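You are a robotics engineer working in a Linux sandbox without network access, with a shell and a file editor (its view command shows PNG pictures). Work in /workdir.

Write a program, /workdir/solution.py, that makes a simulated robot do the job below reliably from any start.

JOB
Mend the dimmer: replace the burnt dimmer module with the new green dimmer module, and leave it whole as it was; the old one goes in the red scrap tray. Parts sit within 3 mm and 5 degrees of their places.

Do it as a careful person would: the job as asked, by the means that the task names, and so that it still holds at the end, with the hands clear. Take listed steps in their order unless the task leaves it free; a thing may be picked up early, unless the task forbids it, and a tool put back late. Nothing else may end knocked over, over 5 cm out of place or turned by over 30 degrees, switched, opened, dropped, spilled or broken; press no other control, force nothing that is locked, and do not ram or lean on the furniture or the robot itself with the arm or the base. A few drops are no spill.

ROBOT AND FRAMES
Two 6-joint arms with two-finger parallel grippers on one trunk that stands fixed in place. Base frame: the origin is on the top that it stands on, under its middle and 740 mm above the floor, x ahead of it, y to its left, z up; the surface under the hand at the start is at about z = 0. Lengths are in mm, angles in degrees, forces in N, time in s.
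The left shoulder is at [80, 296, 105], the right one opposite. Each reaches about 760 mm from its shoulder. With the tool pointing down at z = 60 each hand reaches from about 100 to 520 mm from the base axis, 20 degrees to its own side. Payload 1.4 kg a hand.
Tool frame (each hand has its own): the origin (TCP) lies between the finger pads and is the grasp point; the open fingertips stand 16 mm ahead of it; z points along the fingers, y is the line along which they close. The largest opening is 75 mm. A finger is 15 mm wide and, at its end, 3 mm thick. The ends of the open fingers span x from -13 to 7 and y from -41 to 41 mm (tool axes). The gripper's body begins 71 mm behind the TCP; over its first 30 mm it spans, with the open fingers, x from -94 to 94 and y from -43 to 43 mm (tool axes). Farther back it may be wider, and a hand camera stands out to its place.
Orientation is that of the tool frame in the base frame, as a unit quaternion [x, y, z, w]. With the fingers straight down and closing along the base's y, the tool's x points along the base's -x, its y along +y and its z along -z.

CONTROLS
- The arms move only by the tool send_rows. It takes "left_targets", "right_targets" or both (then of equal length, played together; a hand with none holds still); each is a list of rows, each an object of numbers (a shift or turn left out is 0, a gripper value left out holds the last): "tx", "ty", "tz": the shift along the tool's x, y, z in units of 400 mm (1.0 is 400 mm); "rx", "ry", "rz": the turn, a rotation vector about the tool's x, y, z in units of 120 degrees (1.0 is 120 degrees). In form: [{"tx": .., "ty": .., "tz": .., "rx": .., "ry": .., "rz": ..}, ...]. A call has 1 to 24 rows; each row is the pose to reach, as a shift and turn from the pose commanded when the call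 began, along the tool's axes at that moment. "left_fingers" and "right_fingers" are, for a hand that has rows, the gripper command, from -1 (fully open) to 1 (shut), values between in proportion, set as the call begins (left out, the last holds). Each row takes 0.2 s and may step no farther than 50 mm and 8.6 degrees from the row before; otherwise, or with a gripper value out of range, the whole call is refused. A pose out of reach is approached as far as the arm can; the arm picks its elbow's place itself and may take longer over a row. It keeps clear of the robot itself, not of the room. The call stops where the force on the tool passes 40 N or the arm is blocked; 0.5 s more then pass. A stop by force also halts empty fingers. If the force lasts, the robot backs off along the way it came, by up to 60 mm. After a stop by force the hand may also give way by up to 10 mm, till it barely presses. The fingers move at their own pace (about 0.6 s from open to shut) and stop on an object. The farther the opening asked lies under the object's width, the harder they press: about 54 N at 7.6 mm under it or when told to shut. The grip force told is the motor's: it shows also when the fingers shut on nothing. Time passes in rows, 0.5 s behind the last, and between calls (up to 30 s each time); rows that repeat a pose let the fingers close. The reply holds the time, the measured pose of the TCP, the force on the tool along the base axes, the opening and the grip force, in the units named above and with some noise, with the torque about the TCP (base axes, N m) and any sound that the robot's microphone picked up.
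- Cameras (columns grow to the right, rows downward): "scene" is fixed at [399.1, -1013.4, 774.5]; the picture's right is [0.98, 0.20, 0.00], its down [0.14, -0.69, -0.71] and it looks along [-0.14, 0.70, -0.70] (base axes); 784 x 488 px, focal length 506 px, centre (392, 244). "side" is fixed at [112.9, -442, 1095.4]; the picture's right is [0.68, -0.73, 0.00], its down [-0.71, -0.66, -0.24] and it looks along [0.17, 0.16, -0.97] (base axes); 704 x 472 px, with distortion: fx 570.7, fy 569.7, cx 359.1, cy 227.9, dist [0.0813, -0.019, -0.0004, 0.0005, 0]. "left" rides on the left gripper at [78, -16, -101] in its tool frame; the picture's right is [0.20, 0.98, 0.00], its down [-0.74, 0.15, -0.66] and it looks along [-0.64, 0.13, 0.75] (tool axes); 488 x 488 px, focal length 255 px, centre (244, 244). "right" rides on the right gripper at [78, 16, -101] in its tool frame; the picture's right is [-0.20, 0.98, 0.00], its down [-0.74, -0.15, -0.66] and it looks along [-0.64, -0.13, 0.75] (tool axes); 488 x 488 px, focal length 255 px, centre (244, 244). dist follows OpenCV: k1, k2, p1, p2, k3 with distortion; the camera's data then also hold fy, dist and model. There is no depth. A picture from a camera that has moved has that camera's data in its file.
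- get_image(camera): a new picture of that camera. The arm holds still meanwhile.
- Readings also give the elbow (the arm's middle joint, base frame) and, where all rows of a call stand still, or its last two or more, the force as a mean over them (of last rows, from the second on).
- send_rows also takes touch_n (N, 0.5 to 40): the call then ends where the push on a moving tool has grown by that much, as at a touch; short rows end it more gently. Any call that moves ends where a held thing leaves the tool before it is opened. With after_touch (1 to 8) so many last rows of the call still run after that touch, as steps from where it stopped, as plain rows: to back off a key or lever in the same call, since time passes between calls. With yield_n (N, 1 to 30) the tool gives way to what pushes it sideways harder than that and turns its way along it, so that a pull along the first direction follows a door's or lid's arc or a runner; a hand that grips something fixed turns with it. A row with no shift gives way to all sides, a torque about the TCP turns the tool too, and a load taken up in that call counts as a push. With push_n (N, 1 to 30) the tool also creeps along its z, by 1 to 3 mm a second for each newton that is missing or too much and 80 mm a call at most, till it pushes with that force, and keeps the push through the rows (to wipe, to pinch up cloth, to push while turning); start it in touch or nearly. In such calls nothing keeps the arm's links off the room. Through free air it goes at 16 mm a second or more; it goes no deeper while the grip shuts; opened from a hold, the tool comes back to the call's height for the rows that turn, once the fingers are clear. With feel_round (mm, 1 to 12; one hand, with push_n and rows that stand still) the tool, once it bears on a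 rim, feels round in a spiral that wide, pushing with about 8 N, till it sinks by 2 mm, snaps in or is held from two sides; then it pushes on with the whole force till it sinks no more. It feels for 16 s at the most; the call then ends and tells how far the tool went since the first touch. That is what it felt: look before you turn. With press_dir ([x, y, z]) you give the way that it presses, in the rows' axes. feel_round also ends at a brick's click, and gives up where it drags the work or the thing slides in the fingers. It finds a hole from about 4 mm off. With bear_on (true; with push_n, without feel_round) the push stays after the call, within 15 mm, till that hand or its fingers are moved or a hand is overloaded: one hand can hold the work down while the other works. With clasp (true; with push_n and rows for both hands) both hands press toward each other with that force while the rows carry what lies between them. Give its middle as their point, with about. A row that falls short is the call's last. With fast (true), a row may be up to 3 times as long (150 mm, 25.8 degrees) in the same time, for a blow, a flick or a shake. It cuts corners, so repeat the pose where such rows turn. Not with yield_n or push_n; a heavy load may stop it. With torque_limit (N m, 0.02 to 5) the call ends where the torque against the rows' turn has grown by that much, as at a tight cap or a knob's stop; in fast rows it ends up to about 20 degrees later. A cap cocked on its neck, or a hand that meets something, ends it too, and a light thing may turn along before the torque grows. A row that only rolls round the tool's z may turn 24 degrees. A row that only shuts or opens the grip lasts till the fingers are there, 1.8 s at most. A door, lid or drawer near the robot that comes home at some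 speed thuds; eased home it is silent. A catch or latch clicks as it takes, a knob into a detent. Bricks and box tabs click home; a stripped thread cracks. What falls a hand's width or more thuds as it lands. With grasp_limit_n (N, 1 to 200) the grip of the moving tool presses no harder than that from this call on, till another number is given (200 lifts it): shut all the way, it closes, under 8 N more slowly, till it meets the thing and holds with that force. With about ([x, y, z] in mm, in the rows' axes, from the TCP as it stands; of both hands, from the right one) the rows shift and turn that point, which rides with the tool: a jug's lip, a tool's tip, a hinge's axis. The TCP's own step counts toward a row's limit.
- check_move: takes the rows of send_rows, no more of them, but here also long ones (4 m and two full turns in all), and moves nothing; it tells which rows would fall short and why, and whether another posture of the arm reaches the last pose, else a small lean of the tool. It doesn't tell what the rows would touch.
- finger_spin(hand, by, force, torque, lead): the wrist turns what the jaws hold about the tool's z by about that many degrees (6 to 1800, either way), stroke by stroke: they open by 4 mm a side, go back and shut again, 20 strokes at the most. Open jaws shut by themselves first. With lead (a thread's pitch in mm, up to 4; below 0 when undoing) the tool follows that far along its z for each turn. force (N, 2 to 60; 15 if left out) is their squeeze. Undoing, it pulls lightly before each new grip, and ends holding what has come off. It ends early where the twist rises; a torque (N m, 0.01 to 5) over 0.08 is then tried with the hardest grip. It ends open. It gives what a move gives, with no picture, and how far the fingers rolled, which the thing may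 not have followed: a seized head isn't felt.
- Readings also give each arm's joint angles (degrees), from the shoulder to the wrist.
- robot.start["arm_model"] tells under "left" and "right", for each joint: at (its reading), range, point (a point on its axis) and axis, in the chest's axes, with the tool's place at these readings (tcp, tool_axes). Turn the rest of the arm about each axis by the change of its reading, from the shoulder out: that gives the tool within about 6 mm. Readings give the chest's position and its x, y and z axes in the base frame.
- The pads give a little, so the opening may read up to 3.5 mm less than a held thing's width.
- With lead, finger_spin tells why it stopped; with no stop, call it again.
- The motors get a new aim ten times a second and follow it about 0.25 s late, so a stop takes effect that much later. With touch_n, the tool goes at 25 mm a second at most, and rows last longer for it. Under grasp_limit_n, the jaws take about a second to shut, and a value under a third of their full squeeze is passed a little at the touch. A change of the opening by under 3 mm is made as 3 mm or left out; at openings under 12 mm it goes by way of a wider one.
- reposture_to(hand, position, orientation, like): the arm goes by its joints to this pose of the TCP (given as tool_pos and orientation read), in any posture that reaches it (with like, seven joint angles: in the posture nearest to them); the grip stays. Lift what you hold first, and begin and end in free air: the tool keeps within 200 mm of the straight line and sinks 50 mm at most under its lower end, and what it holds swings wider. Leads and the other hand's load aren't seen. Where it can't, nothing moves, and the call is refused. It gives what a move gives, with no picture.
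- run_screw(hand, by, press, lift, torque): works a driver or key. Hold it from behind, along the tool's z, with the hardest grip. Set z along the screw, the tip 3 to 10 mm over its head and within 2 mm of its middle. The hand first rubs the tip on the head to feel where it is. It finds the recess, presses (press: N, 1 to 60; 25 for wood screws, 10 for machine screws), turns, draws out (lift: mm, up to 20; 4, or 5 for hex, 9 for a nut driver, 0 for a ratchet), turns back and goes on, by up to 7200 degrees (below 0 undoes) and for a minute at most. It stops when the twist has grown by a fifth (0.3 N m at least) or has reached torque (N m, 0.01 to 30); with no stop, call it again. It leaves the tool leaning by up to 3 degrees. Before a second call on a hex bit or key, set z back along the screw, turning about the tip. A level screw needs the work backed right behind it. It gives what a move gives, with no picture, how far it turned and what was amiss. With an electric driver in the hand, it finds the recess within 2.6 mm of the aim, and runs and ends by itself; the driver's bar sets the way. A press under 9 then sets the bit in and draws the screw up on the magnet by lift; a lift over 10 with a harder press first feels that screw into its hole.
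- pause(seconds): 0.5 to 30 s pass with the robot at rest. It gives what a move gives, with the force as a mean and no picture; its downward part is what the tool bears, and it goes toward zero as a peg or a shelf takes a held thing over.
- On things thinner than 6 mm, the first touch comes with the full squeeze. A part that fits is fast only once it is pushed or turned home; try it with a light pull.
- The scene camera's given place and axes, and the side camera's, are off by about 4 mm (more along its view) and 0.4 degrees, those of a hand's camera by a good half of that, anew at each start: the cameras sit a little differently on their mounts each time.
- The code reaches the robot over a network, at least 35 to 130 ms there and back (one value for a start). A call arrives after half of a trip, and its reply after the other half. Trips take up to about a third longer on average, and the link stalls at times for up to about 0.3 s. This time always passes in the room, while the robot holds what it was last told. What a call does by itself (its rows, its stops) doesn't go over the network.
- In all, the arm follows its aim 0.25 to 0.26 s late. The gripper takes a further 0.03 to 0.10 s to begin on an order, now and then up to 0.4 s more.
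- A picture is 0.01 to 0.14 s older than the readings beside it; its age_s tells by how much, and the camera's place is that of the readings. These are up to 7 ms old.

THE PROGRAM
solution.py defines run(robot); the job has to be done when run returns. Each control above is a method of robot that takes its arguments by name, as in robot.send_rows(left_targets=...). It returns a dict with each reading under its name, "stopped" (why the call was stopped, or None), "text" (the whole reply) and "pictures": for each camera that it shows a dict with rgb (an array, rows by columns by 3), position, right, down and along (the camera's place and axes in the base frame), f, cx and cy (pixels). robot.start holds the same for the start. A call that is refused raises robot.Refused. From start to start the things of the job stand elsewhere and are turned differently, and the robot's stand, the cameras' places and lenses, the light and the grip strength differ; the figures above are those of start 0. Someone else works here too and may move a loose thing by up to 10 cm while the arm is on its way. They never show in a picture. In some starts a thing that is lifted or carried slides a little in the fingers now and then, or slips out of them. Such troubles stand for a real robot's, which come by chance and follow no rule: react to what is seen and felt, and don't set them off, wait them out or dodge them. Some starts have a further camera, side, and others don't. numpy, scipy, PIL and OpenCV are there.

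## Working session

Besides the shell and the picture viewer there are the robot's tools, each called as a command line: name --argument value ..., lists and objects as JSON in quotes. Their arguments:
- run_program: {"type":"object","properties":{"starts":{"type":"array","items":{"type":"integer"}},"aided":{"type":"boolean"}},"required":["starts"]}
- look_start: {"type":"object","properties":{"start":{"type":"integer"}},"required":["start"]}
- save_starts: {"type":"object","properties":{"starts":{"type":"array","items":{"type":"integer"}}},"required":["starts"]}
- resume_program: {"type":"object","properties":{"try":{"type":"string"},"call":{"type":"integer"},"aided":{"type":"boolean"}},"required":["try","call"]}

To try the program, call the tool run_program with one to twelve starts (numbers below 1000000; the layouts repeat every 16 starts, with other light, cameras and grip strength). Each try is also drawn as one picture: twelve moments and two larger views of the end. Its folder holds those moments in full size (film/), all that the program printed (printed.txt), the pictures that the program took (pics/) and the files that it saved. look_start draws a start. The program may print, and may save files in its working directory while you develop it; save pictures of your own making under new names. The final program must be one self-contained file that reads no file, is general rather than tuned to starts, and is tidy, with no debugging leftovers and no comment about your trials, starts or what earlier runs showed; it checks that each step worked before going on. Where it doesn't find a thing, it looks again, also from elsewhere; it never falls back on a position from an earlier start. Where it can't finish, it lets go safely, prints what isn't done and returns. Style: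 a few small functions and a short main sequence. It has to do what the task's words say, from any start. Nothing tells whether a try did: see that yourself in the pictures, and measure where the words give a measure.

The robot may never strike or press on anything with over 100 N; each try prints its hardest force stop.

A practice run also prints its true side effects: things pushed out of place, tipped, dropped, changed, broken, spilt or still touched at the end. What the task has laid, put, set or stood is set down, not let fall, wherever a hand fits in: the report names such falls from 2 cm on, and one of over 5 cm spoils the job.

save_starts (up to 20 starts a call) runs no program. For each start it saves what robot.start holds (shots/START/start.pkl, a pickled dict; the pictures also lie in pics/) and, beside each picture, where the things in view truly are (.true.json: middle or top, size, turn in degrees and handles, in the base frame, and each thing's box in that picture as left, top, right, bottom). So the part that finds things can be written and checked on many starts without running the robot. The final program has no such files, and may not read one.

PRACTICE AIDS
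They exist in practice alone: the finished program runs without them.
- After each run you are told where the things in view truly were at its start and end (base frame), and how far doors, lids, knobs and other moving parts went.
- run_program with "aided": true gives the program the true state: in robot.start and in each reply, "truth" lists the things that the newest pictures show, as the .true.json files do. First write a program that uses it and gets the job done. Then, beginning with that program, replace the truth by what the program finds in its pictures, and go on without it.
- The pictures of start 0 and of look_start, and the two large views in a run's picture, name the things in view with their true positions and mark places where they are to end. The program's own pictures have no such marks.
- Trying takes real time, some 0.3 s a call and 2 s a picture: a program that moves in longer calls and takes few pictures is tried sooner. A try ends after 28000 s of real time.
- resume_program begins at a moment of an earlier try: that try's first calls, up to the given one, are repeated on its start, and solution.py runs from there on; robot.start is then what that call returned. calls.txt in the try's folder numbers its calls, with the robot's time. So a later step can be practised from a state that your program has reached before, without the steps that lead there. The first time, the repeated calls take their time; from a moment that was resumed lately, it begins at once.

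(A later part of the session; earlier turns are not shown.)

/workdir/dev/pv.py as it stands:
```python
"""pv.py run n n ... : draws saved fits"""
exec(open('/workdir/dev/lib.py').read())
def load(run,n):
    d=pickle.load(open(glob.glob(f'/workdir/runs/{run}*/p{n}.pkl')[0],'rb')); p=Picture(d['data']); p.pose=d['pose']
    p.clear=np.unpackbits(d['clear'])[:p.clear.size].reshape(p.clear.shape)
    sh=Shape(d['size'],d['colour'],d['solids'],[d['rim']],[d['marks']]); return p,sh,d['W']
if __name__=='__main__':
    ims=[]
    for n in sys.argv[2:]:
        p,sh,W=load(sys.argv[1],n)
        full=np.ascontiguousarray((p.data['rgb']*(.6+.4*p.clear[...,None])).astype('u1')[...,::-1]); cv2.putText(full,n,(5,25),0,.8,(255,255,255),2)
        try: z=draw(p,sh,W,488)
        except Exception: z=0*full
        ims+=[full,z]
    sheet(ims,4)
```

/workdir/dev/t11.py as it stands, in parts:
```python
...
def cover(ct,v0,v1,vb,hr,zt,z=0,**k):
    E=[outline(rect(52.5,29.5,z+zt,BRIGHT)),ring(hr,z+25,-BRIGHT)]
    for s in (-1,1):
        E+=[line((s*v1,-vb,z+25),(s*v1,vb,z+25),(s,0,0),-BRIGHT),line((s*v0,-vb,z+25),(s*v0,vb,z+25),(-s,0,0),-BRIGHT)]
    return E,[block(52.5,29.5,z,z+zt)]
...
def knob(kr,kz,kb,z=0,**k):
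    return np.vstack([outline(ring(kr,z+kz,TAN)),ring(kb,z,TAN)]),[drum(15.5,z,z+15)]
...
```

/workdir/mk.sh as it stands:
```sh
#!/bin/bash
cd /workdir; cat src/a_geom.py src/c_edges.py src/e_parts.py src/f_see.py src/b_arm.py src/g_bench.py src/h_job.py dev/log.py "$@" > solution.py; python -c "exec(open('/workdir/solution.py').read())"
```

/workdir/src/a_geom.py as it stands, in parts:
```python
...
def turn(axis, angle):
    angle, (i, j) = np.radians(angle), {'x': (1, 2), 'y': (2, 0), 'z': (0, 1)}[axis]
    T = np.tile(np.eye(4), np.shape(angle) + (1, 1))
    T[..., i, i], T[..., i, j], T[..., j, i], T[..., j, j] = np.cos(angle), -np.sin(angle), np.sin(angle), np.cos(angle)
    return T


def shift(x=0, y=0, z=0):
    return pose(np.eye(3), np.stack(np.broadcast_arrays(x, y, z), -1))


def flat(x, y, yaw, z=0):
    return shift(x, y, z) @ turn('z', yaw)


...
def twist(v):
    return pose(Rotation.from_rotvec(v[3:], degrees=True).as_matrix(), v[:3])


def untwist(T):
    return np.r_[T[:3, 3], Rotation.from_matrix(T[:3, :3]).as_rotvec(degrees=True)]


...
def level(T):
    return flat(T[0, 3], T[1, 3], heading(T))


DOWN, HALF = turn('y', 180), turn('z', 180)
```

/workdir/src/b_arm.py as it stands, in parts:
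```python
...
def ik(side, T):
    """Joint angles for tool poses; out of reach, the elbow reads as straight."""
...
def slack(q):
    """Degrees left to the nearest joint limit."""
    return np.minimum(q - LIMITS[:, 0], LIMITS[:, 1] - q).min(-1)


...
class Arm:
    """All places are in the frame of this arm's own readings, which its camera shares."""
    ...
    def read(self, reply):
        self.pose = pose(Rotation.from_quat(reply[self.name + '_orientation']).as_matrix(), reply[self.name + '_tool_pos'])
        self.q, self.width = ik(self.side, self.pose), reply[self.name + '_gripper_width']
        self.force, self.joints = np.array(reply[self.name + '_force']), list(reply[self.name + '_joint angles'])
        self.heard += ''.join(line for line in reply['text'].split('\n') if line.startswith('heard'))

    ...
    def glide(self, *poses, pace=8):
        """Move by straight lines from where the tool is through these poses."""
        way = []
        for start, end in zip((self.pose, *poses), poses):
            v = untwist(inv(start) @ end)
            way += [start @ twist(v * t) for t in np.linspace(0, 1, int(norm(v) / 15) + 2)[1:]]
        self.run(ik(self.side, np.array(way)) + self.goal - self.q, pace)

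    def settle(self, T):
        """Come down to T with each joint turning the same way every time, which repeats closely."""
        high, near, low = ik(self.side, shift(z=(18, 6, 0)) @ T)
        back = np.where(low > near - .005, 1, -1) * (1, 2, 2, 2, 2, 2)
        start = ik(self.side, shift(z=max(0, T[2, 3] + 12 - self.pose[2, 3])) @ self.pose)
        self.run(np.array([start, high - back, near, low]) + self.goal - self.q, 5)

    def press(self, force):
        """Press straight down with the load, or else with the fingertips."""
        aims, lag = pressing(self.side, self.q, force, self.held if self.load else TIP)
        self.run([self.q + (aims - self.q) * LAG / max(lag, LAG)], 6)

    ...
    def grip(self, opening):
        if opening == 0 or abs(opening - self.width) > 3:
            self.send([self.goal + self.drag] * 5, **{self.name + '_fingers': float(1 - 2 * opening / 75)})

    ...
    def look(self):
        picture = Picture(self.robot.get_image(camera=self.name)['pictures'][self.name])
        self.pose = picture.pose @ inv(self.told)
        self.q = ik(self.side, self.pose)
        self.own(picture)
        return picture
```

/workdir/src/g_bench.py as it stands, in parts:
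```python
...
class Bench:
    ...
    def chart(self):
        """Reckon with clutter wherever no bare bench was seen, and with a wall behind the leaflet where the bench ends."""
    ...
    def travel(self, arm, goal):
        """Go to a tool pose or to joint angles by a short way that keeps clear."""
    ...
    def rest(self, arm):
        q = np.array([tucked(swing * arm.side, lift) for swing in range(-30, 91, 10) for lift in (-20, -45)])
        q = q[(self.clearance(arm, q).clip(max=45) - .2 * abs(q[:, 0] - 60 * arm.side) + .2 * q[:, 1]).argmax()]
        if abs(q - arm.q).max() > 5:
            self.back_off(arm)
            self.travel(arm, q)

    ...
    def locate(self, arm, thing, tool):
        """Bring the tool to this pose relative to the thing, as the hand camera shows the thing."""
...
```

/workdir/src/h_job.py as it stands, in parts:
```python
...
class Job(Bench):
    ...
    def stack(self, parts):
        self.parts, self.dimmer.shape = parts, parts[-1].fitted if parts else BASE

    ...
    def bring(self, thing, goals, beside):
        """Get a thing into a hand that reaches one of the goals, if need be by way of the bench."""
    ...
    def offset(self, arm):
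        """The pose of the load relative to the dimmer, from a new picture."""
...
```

```bash
cd /workdir/runs; grep -n "STEP" 033_start5/log.txt; awk '/STEP fit the cover/{f=1} f' 033_start5/log.txt | cut -c1-190 | head -90
```

```text
1:STEP find the things  call 2 t 1.6
8:STEP take the knob off  call 6 t 10.5
48:STEP take the cover off  call 59 t 121.3
63:STEP put the burnt module in the tray  call 77 t 155.3
80:STEP fit the new module  call 103 t 203.3
113:STEP fit the cover  call 143 t 278.3
STEP fit the cover  call 143 t 278.3
choose cover [(60, 'left'), (40, 'left'), (25, 'left'), (9, 'left'), (63, 'right'), (63, 'right'), (-68, 'right'), (43, 'right'), (-34, 'right')] 
  travel right spread 0 least 23.0 ends 26.39 
  spot cover 1.0 [124.85 121.09   4.4   -0.37  -0.76 -31.95] [p26]
  spot cover 1.0 [126.99 122.23   3.87  -0.26  -0.92 -32.24] [p27]
  descend miss [ 1.62  4.21 -3.97 -0.54  0.52  0.24] 
take cover right 58.3 [ 2.25  1.02 -2.47 -0.53  0.74  0.03] 
  held cover 0.87 [-1.47 -0.01 22.44 -0.98 -0.61  0.19] 
  travel right spread 20 least 17.54 ends 17.54 
  held cover 0.68 [-1.54 -0.02 22.45 -1.11 -0.55  0.25] 
  spot dimmer 1.0 [266.49   3.02   1.33   1.05  -1.93 -59.31] [p28]
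  travel right spread 20 least 14.6 ends 14.6 
  held cover 0.82 [-1.53  0.03 22.45 -1.14 -0.47  0.22] 
  offset 1.0 [ 2.93 -2.26 22.76 -0.02  0.19 -0.3 ] [ 0.9 -1.6  1.1] [p29]
  held cover 0.77 [-1.58 -0.18 22.72 -0.49 -0.43  0.23] 
  offset 1.0 [ 0.47  0.37 21.48 -0.81  0.27 -0.22] [-0.2 -0.8  0.7] [p30]
  held cover 0.8 [-1.59 -0.23 22.77 -0.34 -0.42  0.24] 
  offset 1.0 [-0.28 -0.21 20.89 -0.47  0.07  0.07] [ 0.2 -0.5  0.2] [p31]
  held cover 0.8 [-1.56 -0.04 22.57 -0.91 -0.49  0.23] 
  offset 1.0 [-0.09  0.06 10.1   0.54 -0.29 -0.05] [0.3 0.  4.9] [p32]
  press 5 [1.6 2.2 7.6]  
  press 11 [-0.2  0.8 13.7]  
  press 16 [ 0.4  0.8 19.7]  
  press 21 [ 0.6  1.7 22.2]  
  press 25 [ 1.2  2.4 27.4]  
  press 29 [ 1.9  1.6 31.3]  
  press 32 [ 0.9  0.9 35.3]  
trouble: the cover did not snap home
  travel right spread 20 least 20.0 ends 20.0 
  held cover 0.67 [-1.56 -0.35 22.71 -0.15 -0.35  0.34] 
  spot dimmer 1.0 [265.28   2.93   0.86   1.5   -2.11 -59.13] [p33]
  travel right spread 20 least 17.37 ends 17.37 
  held cover 0.72 [-1.6  -0.35 22.71 -0.08 -0.35  0.33] 
  offset 1.0 [ 3.43 -2.31 22.73 -0.09  0.13 -0.04] [ 0.1 -1.4  0.8] [p34]
  held cover 0.74 [-1.62 -0.39 22.76  0.06 -0.37  0.31] 
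  offset 1.0 [-0.92  0.27 22.15 -0.21 -0.01 -0.2 ] [ 1.  -0.4  0.3] [p35]
  held cover 0.74 [-1.6  -0.39 22.74  0.11 -0.36  0.3 ] 
  offset 1.0 [-0.17 -1.38 20.81 -0.03 -0.    0.28] [ 0.5 -0.3  0.5] [p36]
  held cover 0.74 [-1.58 -0.35 22.75 -0.06 -0.32  0.31] 
  offset 1.0 [ 0.32 -0.26 22.28  0.16  0.15 -0.  ] [-0.3 -0.5  1.1] [p37]
  held cover 0.79 [-1.56 -0.23 22.6  -0.34 -0.46  0.25] 
  offset 1.0 [-0.31 -0.03  9.9   0.4  -0.01  0.1 ] [-1.7 -1.6  3.9] [p38]
  press 5 [ 0.7 -0.7  6.7]  
  press 11 [ 1.9  2.4 15. ]  
  press 16 [ 1.4  0.4 18.8]  
  press 21 [ 2.7  1.9 24.4]  
  press 25 [ 1.6  1.1 27.5]  
  press 29 [ 2.3  0.8 32.3]  
  press 32 [ 1.6 -0.2 34.6]  
trouble: the cover did not snap home
  travel right spread 20 least 19.53 ends 19.53 
  held cover 0.68 [-1.51 -0.13 22.4  -0.59 -0.47  0.23] 
  spot dimmer 1.0 [265.28   2.84   0.92   2.    -2.41 -59.62] [p39]
  travel right spread 20 least 18.0 ends 18.0 
  held cover 0.77 [-1.55 -0.29 22.6  -0.16 -0.35  0.28] 
  offset 1.0 [ 3.36 -3.02 23.35 -0.27 -0.04 -0.38] [-0.3  0.1  0. ] [p40]
  held cover 0.77 [-1.6  -0.39 22.7   0.17 -0.38  0.28] 
  offset 1.0 [-1.44  0.45 20.74 -0.18  0.08 -0.18] [ 1.1 -1.2  1.1] [p41]
  held cover 0.75 [-1.59 -0.37 22.7   0.09 -0.36  0.27] 
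  offset 1.0 [ 0.    0.09 20.92 -0.39  0.06 -0.  ] [0.8 0.4 0.4] [p42]
  held cover 0.82 [-1.49 -0.11 22.38 -0.65 -0.48  0.23] 
  offset 1.0 [ 0.16  0.3  10.4   0.92 -0.31  0.08] [0.5 0.2 3.7] [p43]
  press 5 [-0.1  0.4  5. ]  
  press 11 [ 0.6  0.2 14.3]  
  press 16 [ 2.4  1.6 19. ]  
  press 21 [ 1.9  0.6 24. ]  
  press 25 [ 1.   1.8 26.2]  
  press 29 [ 0.3  1.7 30.8]  
  press 32 [ 1.3  0.9 34. ]  
trouble: the cover did not snap home
  travel right spread 20 least 19.05 ends 19.05 
  held cover 0.69 [-1.48 -0.36 22.65  0.02 -0.26  0.27] 
  spot dimmer 1.0 [265.61   3.42   1.51   2.46  -2.71 -59.68] [p44]
  travel right spread 20 least 15.92 ends 15.92 
  held cover 0.76 [-1.51 -0.13 22.37 -0.57 -0.39  0.24] 
  offset 1.0 [ 2.31 -2.65 22.44  0.15  0.03  0.07] [ 0.9 -0.5  0.8] [p45]
  held cover 0.75 [-1.59 -0.36 22.62  0.05 -0.37  0.27] 
  offset 1.0 [-1.68  1.05 23.06 -0.55 -0.02 -0.36] [-0.5  0.   0. ] [p46]
  held cover 0.78 [-1.57 -0.39 22.65  0.17 -0.32  0.27] 
  offset 1.0 [-0.05 -0.26 20.72 -0.25  0.21  0.33] [1.4 0.3 0.8] [p47]
  held cover 0.79 [-1.59 -0.35 22.62  0.07 -0.38  0.25] 
  offset 1.0 [ 0.06  0.01  9.46  0.35 -0.18  0.  ] [ 0.4 -0.5  5.1] [p48]
  press 5 [2.1 0.2 7.8]  
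  press 11 [ 1.4  0.7 15.3]  
  press 16 [ 0.6  1.1 18.1]  
  press 21 [ 1.4  1.1 21.7]  
  press 25 [ 0.8  0.6 25.2]  
  press 29 [ 1.7  0.2 31.6]  
  press 32 [ 0.8  1.  34.5]  
trouble: the cover did not snap home
```

```bash
cd /workdir/runs; ls 033_start5 | grep -v pkl; cat 033_start5/printed.txt | cut -c1-200 | tail -30; sed -n 80,112p 033_start5/log.txt | cut -c1-170; echo; sed -n 82,104p 033_start9/log.txt | cut -c1-170; tail -12 033_start5/log.txt | cut -c1-170
```

```text
calls.txt
film
film.png
log.txt
pics
printed.txt
solution.py
L92 fit the new module | trouble: the new module has moved
L140 fit the cover | trouble: the cover did not snap home
L162 fit the cover | trouble: the cover did not snap home
L182 fit the cover | trouble: the cover did not snap home
L202 fit the cover | trouble: the cover did not snap home
L220 fit the cover | trouble: the cover did not snap home
L238 fit the cover | trouble: the cover did not snap home
L239 fit the cover | not done: fit the cover, fit the knob, put the dimmer back
pops/snaps after: [('pull', '-15.2'), ('pull', '-8.4')]
STEP fit the new module  call 103 t 203.3
choose new module [(60, 'right'), (40, 'right'), (25, 'right'), (10, 'right')] 
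  travel left spread 20 least 34.44 ends 34.44 
  travel right spread 20 least 30.0 ends 30.0 
  spot new module 0.93 [ 346.38 -526.31   -0.22    1.06    2.29   85.14] [p14]
  travel right spread 20 least 29.72 ends 29.72 
  spot new module 0.99 [ 347.81 -526.63   -0.5     1.16    3.31   85.05] [p15]
  descend miss [-1.82  6.48 -0.91  0.14 -0.63 -0.22] 
  spot new module 0.93 [ 347.22 -525.85    0.16    1.69    3.55   84.95] [p16]
  descend miss [ 3.38 -4.63  0.61  0.66  0.15  0.06] 
  spot new module 0.99 [ 347.11 -526.1     0.84    1.44    3.36   85.1 ] [p17]
  descend miss [-4.3   3.58 -5.08 -1.37 -0.59  0.17] 
trouble: the new module has moved
choose new module [(63, 'right'), (43, 'right'), (28, 'right'), (13, 'right')] 
  travel right spread 20 least 27.27 ends 27.27 
  spot new module 0.94 [ 345.91 -528.16    0.84    0.85    2.76   84.9 ] [p18]
  spot new module 0.99 [ 347.77 -526.97   -0.36    1.      3.23   85.  ] [p19]
  descend miss [ 3.96  3.01  2.48  0.14  0.07 -0.24] 
take new module right 37.2 [-0.86  2.12 -0.58 -0.21  0.06 -0.11] 
  held new module 0.81 [   0.82   -0.29   26.62   -0.61    0.05 -179.84] 
  travel right spread 20 least -27.53 ends -27.53 
  held new module 0.74 [   0.22   -0.13   27.07    0.53   -1.06 -179.98] 
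  spot dimmer 0.99 [269.76   0.92   3.31  -0.25  -0.37 -59.11] [p20]
  travel right spread 20 least 14.59 ends 14.59 
  held new module 0.8 [   0.87   -0.05   26.46   -0.46   -0.64 -179.97] 
  offset 1.0 [ 2.18 -0.05 21.53  8.74 -6.23 -0.37] [ 0.2  0.9 -0.1] [p21]
  held new module 0.84 [   1.08   -0.02   26.45   -1.04   -0.74 -179.91] 
  offset 0.91 [ 3.06  2.01 21.17  9.02 -6.17 -0.44] [-0.2  0.4  0.9] [p22]
  held new module 0.91 [   0.89   -0.01   26.79   -1.11   -1.06 -179.88] 
  offset 1.0 [ 0.29 -0.29  4.96  0.13  0.19 -0.02] [0.1 1.3 3.8] [p23]
  travel right spread 20 least 29.78 ends 29.78 
  spot dimmer 0.95 [266.27   4.17   3.38  -0.11  -1.07 -59.2 ] [p24]
check new module 0.86 [-0.37 -0.26 -0.74 -0.7   0.32  0.11] [p25]

STEP fit the new module  call 114 t 239.6
choose new module [(60, 'right'), (60, 'right'), (40, 'right'), (25, 'right'), (10, 'right')] 
  travel left spread 20 least 35.63 ends 35.63 
  travel right spread 20 least 30.0 ends 30.0 
  spot new module 0.85 [ 289.19 -402.8     0.05   -0.29    1.87   45.15] [p16]
  travel right spread 20 least 25.77 ends 25.77 
  spot new module 0.93 [ 288.64 -403.63    0.85   -0.1     2.32   44.98] [p17]
  descend miss [ 0.6  -0.48 -0.99 -0.42  0.37  0.07] 
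take new module right 37.2 [ 0.58 -0.67  1.05 -0.04  0.14  0.06] 
  held new module 0.83 [-0.08 -0.18 24.8  -0.47 -0.12  0.  ] 
  travel right spread 20 least -22.95 ends -22.95 
  held new module 0.82 [ 0.12 -0.31 24.96 -0.34  0.44  0.3 ] 
  spot dimmer 1.0 [211.68 -43.15   0.58  -0.07   1.89 133.98] [p18]
  travel right spread 20 least 16.95 ends 16.95 
  held new module 0.87 [ 0.14 -0.24 24.93 -0.36  0.44  0.04] 
  offset 0.99 [-2.88  0.3  20.81 -8.9   6.    0.06] [ 0.2 -0.5  0. ] [p19]
  held new module 0.86 [ 0.02 -0.18 25.   -0.56  0.3   0.06] 
  offset 0.99 [-2.22 -1.19 21.66 -8.96  5.67 -0.56] [-0.3 -0.2 -0.4] [p20]
  held new module 0.94 [-0.06 -0.06 24.98 -0.88  0.11 -0.08] 
  offset 1.0 [-0.01  0.46  4.57  0.28  0.61  0.17] [-0.4  1.7  5.6] [p21]
  travel right spread 20 least 29.11 ends 29.11 
  spot dimmer 0.97 [206.21 -41.85   1.64  -0.4    1.89 133.68] [p22]
check new module 0.89 [ 0.09  0.21 -0.12  0.62 -0.14 -0.01] [p23]
  press 21 [ 2.2  1.7 25. ]  
  press 25 [ 0.3  3.8 27.5]  
  press 29 [ 1.5  0.8 31.2]  
  press 32 [ 1.2 -0.4 33.8]  
trouble: the cover did not snap home
not done: fit the cover, fit the knob, put the dimmer back
park cover 133.83 [ 360. -150.    0.    0.    0.  -60.] 
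  travel right spread 20 least 24.12 ends 24.12 
  lower [-0.12  0.82  4.33] [ 0.4 -0.1  0.6] 
  lower [-0.42  1.02  0.43] [0.8 0.2 4.1] 
  lower [-0.42  1.02  0.23] [1.1 0.8 8.5] 
  travel right spread 20 least 35.63 ends 35.63 
```

```bash
cd /workdir; cat dev/pv2.py; cat dev/dry.py; cat dev/sub.py; ls v | head -50; cat shots/12/pics/000_scene.true.json | head -60
```

```text
"""pv2.py shape run:n ... : redo held + dimmer fits and draw"""
exec(open('/workdir/dev/pv.py').read().split("if __name__")[0])
ims=[]
for a in sys.argv[1:]:
    run,n=a.split(':'); p,sh,W=load(run,n)
    im=np.ascontiguousarray(p.data['rgb'][40:340,70:420,::-1]); sc=2.2
    im=cv2.resize(im,None,fx=sc,fy=sc,interpolation=cv2.INTER_CUBIC)
    V=edges_in_view(p,sh,W); uv=p.project(W,V[:,:3]); f,nn,w=find_edges(p,V,W,2); e=((f-uv)*nn).sum(1)
    for q,x,b in zip(uv,e,w): cv2.circle(im,tuple(np.int32((q-(70,40)+.5)*sc)),1,(0,255,0) if b>0 and abs(x)<.4 else (0,255,255) if b>0 and abs(x)<1 else (0,0,255),-1)
    cv2.putText(im,a,(5,25),0,.8,(255,255,255),2); ims.append(im)
sheet(ims,2)
"""Kinematic dry run of the planning, with true places."""
exec(open('/workdir/dev/lib.py').read())
import sys
V='-v' in sys.argv
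def log(*a,picture=None):
    if V or a[0] in ('station','park','choose'): print('   ',*[round(x,2) if isinstance(x,float) else x for x in a])
class Fake:
    class Refused(Exception): pass
    def __init__(s,n):
        s.start=pickle.load(open(f'/workdir/shots/{n}/start.pkl','rb')); s.rows=0
    def reposture_to(s,**k): return s.start
def send(self,rows,**o):
    self.robot.rows+=len(rows)+3
    T=fk(self.side,self.goal)
    if self.load and (T@self.held)[2,3]<0: T=shift(z=-(T@self.held)[2,3])@T
    self.pose=self.aim=T; self.q=ik(self.side,T)
    if not o:
        q=np.array(rows); g=gap(self.balls(q,self.width),J.other(self).balls(J.other(self).q,J.other(self).width)).min()
        h=gap(self.balls(q,self.width),(POSTS[:,:3],POSTS[:,3])).min()
        l=(outside(J.things[0],self.balls(q,self.width)[0])-self.balls(q,self.width)[1]).min()
        J.least=np.minimum(J.least,[g,h,l])
        if min(g,h,l)<0:
            import traceback; print('   HIT',self.name,np.round([g,h,l]),[f.name for f in traceback.extract_stack()][3:-1],T[:3,3])
Arm.send=send
def grip(self,opening):
    self.width=opening
    if opening==0 and J.want is not None: self.width=2*J.want.shape.size[1]-1
Arm.grip=grip
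Arm.press=lambda self,f:None
class Pic:
    def classes(s,T,p): return np.full(len(p),DARK)
class Dry(Job):
    want=None; least=np.full(3,999.)
    def survey(self,wanted):
        t=truth(self.n)
        for c in ('scene','side')[:1 if '-noside' in sys.argv else 2]: self.note(Picture(self.robot.start['pictures'][c]))
        for a in self.arms: self.note(a.picture,a)
        leaf=self.leaflet; leaf.pose=t['leaflet']; self.things=[leaf]; self.chart()
        for a in self.arms: g0=self.clearance(a,a.q); self.rest(a)
        self.tray.pose,self.dimmer.pose,self.new.pose=t['scrap tray'],t['dimmer base'],t['green dimmer module']
        self.things+=wanted
        for k in S:
            if k%16==self.n%16 and k!=self.n and '-noside' not in sys.argv:
                q=[a.q for a in self.arms]; d=pickle.load(open(f'/workdir/shots/{k}/start.pkl','rb'))
                for a in self.arms: a.read(d)
                self.note(Picture(d['pictures']['scene']))
                for a,qq in zip(self.arms,q): a.q=qq; a.pose=fk(a.side,qq)
                break
        self.chart()
    def look(self,arm): return Pic()
    def spot(self,p,t,span=0): return True
    def take(self,thing,*a):
        self.want=thing; r=super().take(thing,*a); self.want=None; return r
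    def pull(self,arm,thing): arm.glide(shift(z=10)@arm.pose)
    def offset(self,arm): return inv(self.dimmer.pose)@arm.pose@arm.held
    def snap(self,arm): pass
    def check(self,part): pass
    def insert(self,arm,way,*a):
        arm.settle(self.dimmer.pose@way[0]@inv(arm.held)); arm.glide(*(self.dimmer.pose@T@inv(arm.held) for T in way[1:]),pace=3)
def mk(robot):
    global J
    J=Dry(robot); J.n=n; return J
Job0=Job
for n in [int(a) for a in sys.argv[1:] if a.isdigit()] or range(16):
    print('== layout',n); t0=time.time(); r=Fake(n); Job=mk; run(r); Job=Job0
    print('   rows',r.rows,'sim s',r.rows*.2,'cpu',round(time.time()-t0,1),'least arm/post/leaflet',J.least)
def sub(p,*pairs):
    p='/workdir/src/'+p; s=open(p).read()
    for a,b in pairs:
        assert s.count(a)==1,(p,a,s.count(a))
        s=s.replace(a,b)
    open(p,'w').write(s)
base.png
leaf.png
m.png
m1.png
m2.png
mod.png
scenes0.png
scenes1.png
scenes2.png
scenes3.png
{"time_s": 0.0, "things": [{"name": "dimmer base", "centre": [313.0, -82.0, 6.0], "size": [146.0, 59.0, 12.0], "yaw": -32.0, "tilt": 0, "foot_top_z": [0.0, 12.0], "box": [363, 266, 451, 311]}, {"name": "green dimmer module", "centre": [258.0, -452.0, 20.0], "size": [58.0, 38.0, 39.0], "yaw": -61.0, "tilt": 0, "foot_top_z": [0.0, 39.0], "box": [570, 407, 617, 442]}, {"name": "dimmer cover", "centre": [313.0, -82.0, 21.0], "size": [105.0, 59.0, 25.0], "yaw": -32.0, "tilt": 0, "foot_top_z": [8.0, 33.0], "box": [373, 258, 442, 305]}, {"name": "dimmer knob", "centre": [313.0, -82.0, 43.0], "size": [32.0, 32.0, 18.0], "yaw": -32.0, "tilt": 0, "foot_top_z": [34.0, 52.0], "box": [398, 262, 417, 282]}, {"name": "red scrap tray", "top": [344.0, 306.0, 4.0], "size": [116.0, 86.0], "yaw": -51.0}, {"name": "scrap tray", "centre": [344.0, 306.0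, 15.0], "size": [130.0, 100.0, 30.0], "yaw": -51.0, "tilt": 0, "foot_top_z": [0.0, 30.0], "box": [229, 171, 300, 213]}, {"name": "masking tape", "centre": [698.0, 290.0, 13.0], "size": [112.0, 112.0, 25.0], "yaw": -6.0, "tilt": 0, "foot_top_z": [0.0, 25.0], "box": [355, 109, 394, 142]}, {"name": "leaflet", "centre": [591.0, -30.0, 133.0], "size": [420.0, 193.0, 265.0], "yaw": -104.0, "tilt": 0, "foot_top_z": [0.0, 265.0], "box": [369, 38, 570, 268]}, {"name": "bench bin", "centre": [718.0, 470.0, 30.0], "size": [160.0, 120.0, 60.0], "yaw": -92.0, "tilt": 0, "foot_top_z": [0.0, 60.0], "box": [304, 65, 368, 120]}, {"name": "bench bin", "centre": [718.0, -530.0, 30.0], "size": [160.0, 120.0, 60.0], "yaw": -88.0, "tilt": 0, "foot_top_z": [0.0, 60.0], "box": [690, 214, 784, 305]}]}
```

View /workdir/v/leaf.png

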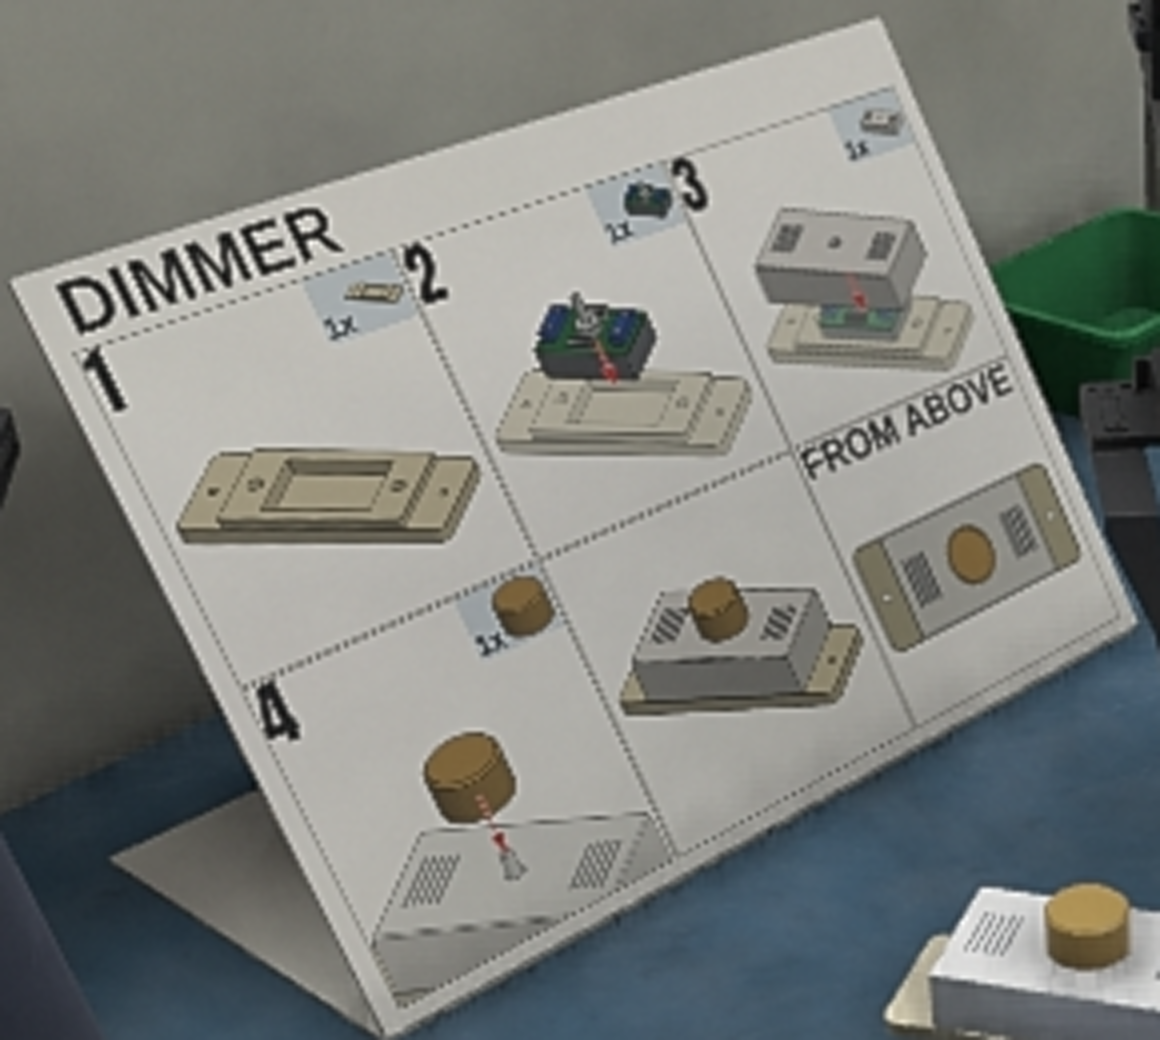

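View /workdir/v/base.png

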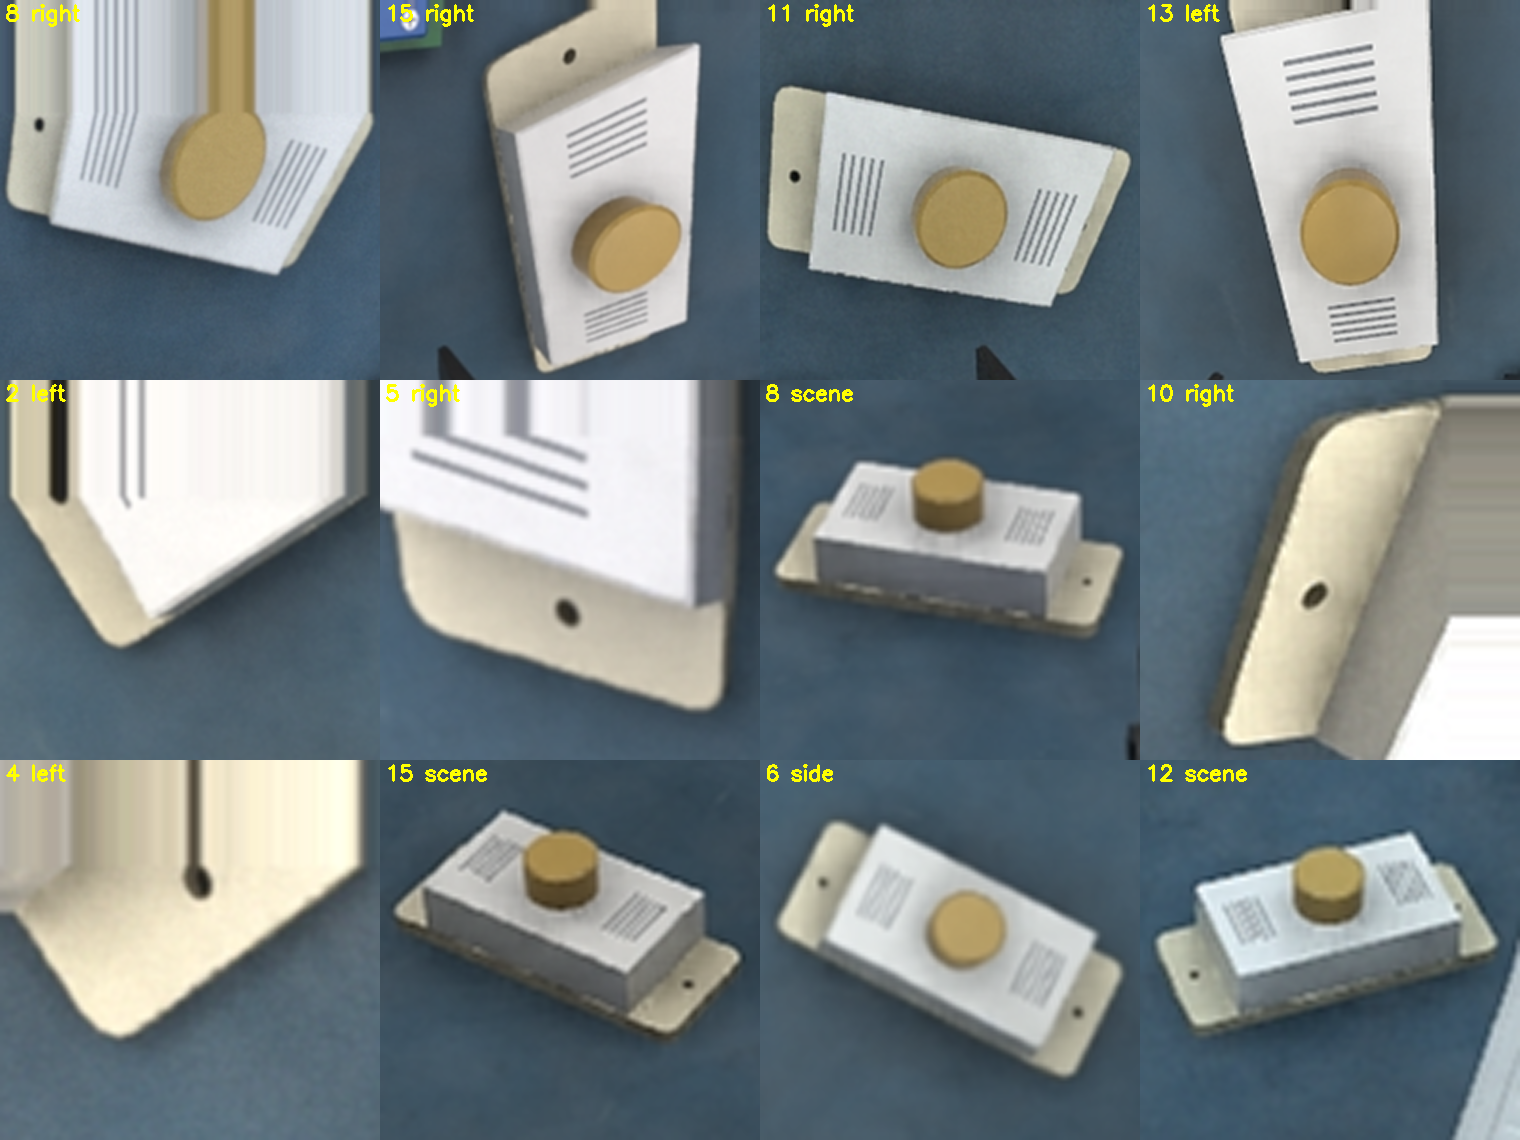

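```bash
cd /workdir; cat > dev/log.py <<'EOF'


import pickle as _pk, base64 as _b64, zlib as _zl, io as _io, contextlib as _cl, traceback as _tb
np.set_printoptions(precision=2, suppress=True, linewidth=200)
_N = [0]; _S = dict(calls=0, truth=None, clock=0, fresh=False, job=None, step=0); STATE = None
_NAMES = ['leaflet', 'dimmer', 'tray', 'knob', 'cover', 'old', 'new']
def _enc(job, v):
    if isinstance(v, Thing): return ('@thing', next(n for n in _NAMES if getattr(job, n) is v))
    if isinstance(v, Arm): return ('@arm', job.arms.index(v))
    if isinstance(v, list): return [_enc(job, x) for x in v]
    return v
def _dec(job, v):
    if isinstance(v, tuple) and isinstance(v[0], str): return getattr(job, v[1]) if v[0] == '@thing' else job.arms[v[1]]
    if isinstance(v, list): return [_dec(job, x) for x in v]
    return v
def _vars(job, o): return {k: _enc(job, v) for k, v in vars(o).items() if k not in _NAMES + ['robot', 'picture', 'shape', 'fitted', 'arms', 'pictures']}
def snapshot(job):
    s = dict(job=_vars(job, job), arms=[_vars(job, a) for a in job.arms], things={n: _vars(job, getattr(job, n)) for n in _NAMES}, step=_S['step'], calls=_S['calls'])
    open(f"state{_S['calls']}.txt", 'w').write(_b64.b64encode(_zl.compress(_pk.dumps(s))).decode())
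def restore(job, s):
    for o, d in [(job, s['job'])] + list(zip(job.arms, s['arms'])) + [(getattr(job, n), s['things'][n]) for n in _NAMES]:
        for k, v in d.items(): setattr(o, k, _dec(job, v))
    job.stack(job.parts)
def log(*a, picture=None):
    tag = ''
    if picture:
        p, shape, W = picture; tag = f'[p{_N[0]}]'
        _pk.dump(dict(data=p.data, pose=p.pose, clear=np.packbits(p.clear), W=W, rim=shape.rim, marks=shape.marks, solids=shape.solids, size=shape.size, colour=shape.colour), open(f'p{_N[0]}.pkl', 'wb')); _N[0] += 1
    if a[0] == 'STEP':
        tag += f" call {_S['calls']} t {_S['clock']}"
        if _S['job']: snapshot(_S['job'])
        _S['step'] += 1
    print(*[round(float(x), 2) if isinstance(x, float) else x for x in a], tag)
    if picture: tru()
def tru():
    if _S['truth']:
        print('      true:', ' | '.join(f"{t['name'].replace('dimmer ', '')} {np.round(t['centre']).astype(int)} y{t['yaw']:.0f} t{t.get('tilt', 0)}" for t in _S['truth'] if 'dimmer' in t['name'] and 'centre' in t))
class Spy:
    def __init__(s, robot): s.r, s.start, s.Refused = robot, robot.start, robot.Refused
    def __getattr__(s, name):
        def call(**k):
            _S['calls'] += 1
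            rep = getattr(s.r, name)(**k); _S['clock'] = rep.get('clock', _S['clock'])
            t = rep.get('truth')
            if t: _S['truth'] = t['things'] if isinstance(t, dict) else t
            extra = [l for l in rep['text'].split('\n') if l.startswith('heard') or 'out of reach' in l]
            if name != 'check_move' and (extra or rep['stopped']): print('      !!', _S['calls'], name, extra, rep['stopped'])
            return rep
        return call
def with_pictures(robot):
    if not all(n in (robot.start.get('pictures') or {}) for n in ('left', 'right')):
        robot.start = dict(robot.start, pictures={n: robot.get_image(camera=n)['pictures'][n] for n in ('left', 'right')})
_init, _attempt, main = Job.__init__, Job.attempt, run
def _job(job, robot):
    if STATE:
        s = _pk.loads(_zl.decompress(_b64.b64decode(STATE))); _S['calls'] = s['calls']; _S['skip'] = s['step']
        with_pictures(robot); anchor, Arm.anchor = Arm.anchor, lambda self: None
        _init(job, robot); Arm.anchor = anchor; restore(job, s)
    else: _init(job, robot)
    _S['job'] = job
Job.__init__ = _job
Job.attempt = lambda job, *a: True if _S['step'] <= _S.get('skip', -1) else _attempt(job, *a)
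def run(robot):
    buf = _io.StringIO()
    try:
        with _cl.redirect_stdout(buf): main(Spy(robot))
    finally:
        text = buf.getvalue(); open('log.txt', 'w').write(text)
        lines = text.split('\n'); step = ''
        for i, l in enumerate(lines):
            if l.startswith('STEP'): step = l[5:].split('  ')[0]
            if l.startswith(('trouble', 'not done')): print(f'L{i + 1}', step, '|', l[:130])
        print('calls', _S['calls'], 'clock', _S['clock'])
EOF
cat > dev/e23.py <<'EOF'

def manual(robot, leaflet, tray, dimmer, cover, knob=None):
    with_pictures(robot)
    job = Job(robot)
    job.bare[:] = True
    job.leaflet.pose, job.tray.pose, job.dimmer.pose, job.cover.pose = (flat(*v) for v in (leaflet, tray, dimmer, cover))
    job.things = [job.leaflet, job.tray, job.dimmer, job.cover]
    if knob: job.knob.pose = flat(*knob); job.things.append(job.knob)
    job.stack([job.new]); job.chart()
    for a in job.arms: a.grip(75); a.calibrated = .5; job.look(a); log('calibrated', a.calibrated)
    return job
def main(robot):
    job = manual(robot, (495,-50,-90), (211,200,0), (206,-42,133.7), (363,302,119))
    part = job.cover; seats = shift(z=part.seat)[None]
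    arm, best = job.bring(part, level(job.dimmer.pose) @ seats, [job.dimmer])
    log('STEP', 'held')
    other = job.other(arm)
    for k, (tool, eye) in enumerate([(shift(290, 70, 260) @ turn('x', -55) @ DOWN, shift(290, -130, 150) @ turn('x', 75) @ turn('z', 0) @ DOWN),
                                     ]):
        log('slack', slack(ik(arm.side, tool)), slack(ik(other.side, eye)))
        job.travel(arm, tool); job.travel(other, eye)
        for c in ('right', 'scene'): robot.get_image(camera=c)
EOF
grep -n "park\|survey" runs/033_start9/log.txt | head; python - <<'EOF'
exec(open('/workdir/dev/lib.py').read())
for t in [shift(290,70,260)@turn('x',-55)@DOWN, shift(290,90,260)@turn('x',-70)@DOWN, shift(290,-130,150)@turn('x',75)@DOWN,shift(290,-110,170)@turn('x',80)@DOWN]:
    print(t[:3,2], ik(1,t), slack(ik(1,t)), ik(-1,t), slack(ik(-1,t)))
EOF
```

```text
4:survey leaflet 0.74 [496.42 -55.39   0.     0.     0.   -89.66] 
5:survey scrap tray 0.69 [ 210.89  193.97    0.     -0.     -0.   -125.78] 
6:survey dimmer 1.13 [192.71 -33.44   0.     0.     0.   130.32] 
7:survey new module 0.85 [ 269.58 -386.03    0.      0.      0.     41.88] 
48:park knob 148.39 [270.  30.   0.   0.   0.  90.] 
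62:park cover 132.98 [360. 300.   0.   0.   0. 120.] 
737:park cover 130.38 [360. 300.   0.   0.   0. 120.] 
[ 0.   -0.82 -0.57] [-18.89  -1.72  93.2   63.71 -50.81 -30.82] 24.293190269718032 [ 61.58  64.21  13.76 153.51 -22.95  72.75] -65.50540040315897
[ 0.   -0.94 -0.34] [-11.09  -5.91 106.33  51.72 -67.24 -29.83] 20.76036720355708 [ 63.36  70.02  13.76 164.06 -24.92  80.27] -76.06013810006237
[ 0.    0.97 -0.26] [-65.11  81.17  13.76 158.61  23.98 -83.15] -70.6094434817702 [  1.96   3.08 124.58  45.08  74.88   7.52] 13.124325998866553
[ 0.    0.98 -0.17] [-64.47  81.08  13.76 164.1   25.11 -85.26] -76.10464006088816 [  5.47  -2.03 130.35  23.29  78.62  28.86] 9.383738381547616
```

```bash
cd /workdir; cat > dev/e23.py <<'EOF'

def manual(robot, leaflet, tray, dimmer, cover, knob=None):
    with_pictures(robot)
    job = Job(robot)
    job.bare[:] = True
    job.leaflet.pose, job.tray.pose, job.dimmer.pose, job.cover.pose = (flat(*v) for v in (leaflet, tray, dimmer, cover))
    job.things = [job.leaflet, job.tray, job.dimmer, job.cover]
    if knob: job.knob.pose = flat(*knob); job.things.append(job.knob)
    job.stack([job.new]); job.chart()
    for a in job.arms: a.grip(75); a.calibrated = .5; job.look(a); log('calibrated', a.calibrated)
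    return job
def main(robot):
    job = manual(robot, (495,-50,-90), (211,200,-126), (206,-42,133.7), (363,302,119), (270,30,0))
    part = job.cover; seats = shift(z=part.seat)[None]
    arm, best = job.bring(part, level(job.dimmer.pose) @ seats, [job.dimmer])
    log('STEP', 'held')
    other = job.other(arm)
    job.travel(arm, shift(290,70,230)@turn('x',-70)@DOWN); job.travel(other, shift(220,-60,190)@turn('x',78)@DOWN)
    for c in ('right', 'scene'): robot.get_image(camera=c)
    job.rest(other)
    job.locate(arm, job.dimmer, shift(z=job.dimmer.shape.size[2] + 22 - part.seat) @ seats[best] @ inv(arm.held))
    job.travel(arm, job.dimmer.pose @ shift(z=job.dimmer.shape.size[2] + 18 - part.seat) @ seats[best] @ inv(arm.held))
    log('STEP', 'above')
    hover = shift(z=29); gain = 1
    arm.settle(job.dimmer.pose @ hover @ inv(arm.held))
    for _ in range(6):
        miss = untwist(inv(job.offset(arm)) @ hover)
        if norm(miss[:2]) < .6 and abs(miss[2]) < 2.5 and abs(miss[5]) < 1: break
        arm.settle(arm.pose @ arm.held @ twist(miss * gain) @ inv(arm.held)); gain = .7
    arm.glide(job.dimmer.pose @ shift(z=6) @ inv(arm.held), pace=3)
    job.offset(arm)
    log('STEP', 'down')
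    for f in (5, 10, 15, 20, 25, 30):
        arm.press(f); log('press', f, arm.force, arm.heard); job.offset(arm)
EOF
./mk.sh dev/e23.py
```

```text
(no output)
```

resume_program --try "033_start9" --call 141 --aided true

```text
start 9: the program ran to its end; ended at 403 s after 57 calls; force stops 0; side effects: dim cover is still touched; picture: runs/034_start9/film.png
truly, at the start (base frame, mm): dimmer base middle [207.0, -42.0, 6.0], turned -50.0 degrees; green dimmer module middle [289.0, -404.0, 20.0], turned -138.0 degrees; dimmer cover middle [207.0, -42.0, 21.0], turned -50.0 degrees; dimmer knob middle [207.0, -42.0, 43.0], turned -50.0 degrees; red scrap tray top [211.0, 200.0, 4.0], turned -125.0 degrees; scrap tray middle [211.0, 200.0, 15.0], turned -125.0 degrees; leaflet middle [495.0, -50.0, 133.0], turned -90.0 degrees; masking tape middle [648.0, 290.0, 13.0], turned -6.0 degrees; bench bin middle [668.0, 470.0, 30.0], turned -92.0 degrees; bench bin middle [668.0, -530.0, 30.0], turned -88.0 degrees
truly, at the end (base frame, mm): dimmer base middle [200.0, -38.0, 6.0], turned -50.0 degrees; green dimmer module middle [200.0, -38.0, 24.0], turned -50.0 degrees; dimmer cover middle [202.0, -39.0, 33.0], turned -50.0 degrees; dimmer knob middle [269.0, 37.0, 9.0], turned -89.0 degrees; burnt dimmer module middle [212.0, 200.0, 24.0], turned 56.0 degrees; red scrap tray top [211.0, 200.0, 4.0], turned -125.0 degrees; scrap tray middle [211.0, 200.0, 15.0], turned -125.0 degrees; leaflet middle [495.0, -50.0, 133.0], turned -90.0 degrees
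calls 57 clock 403.2
```

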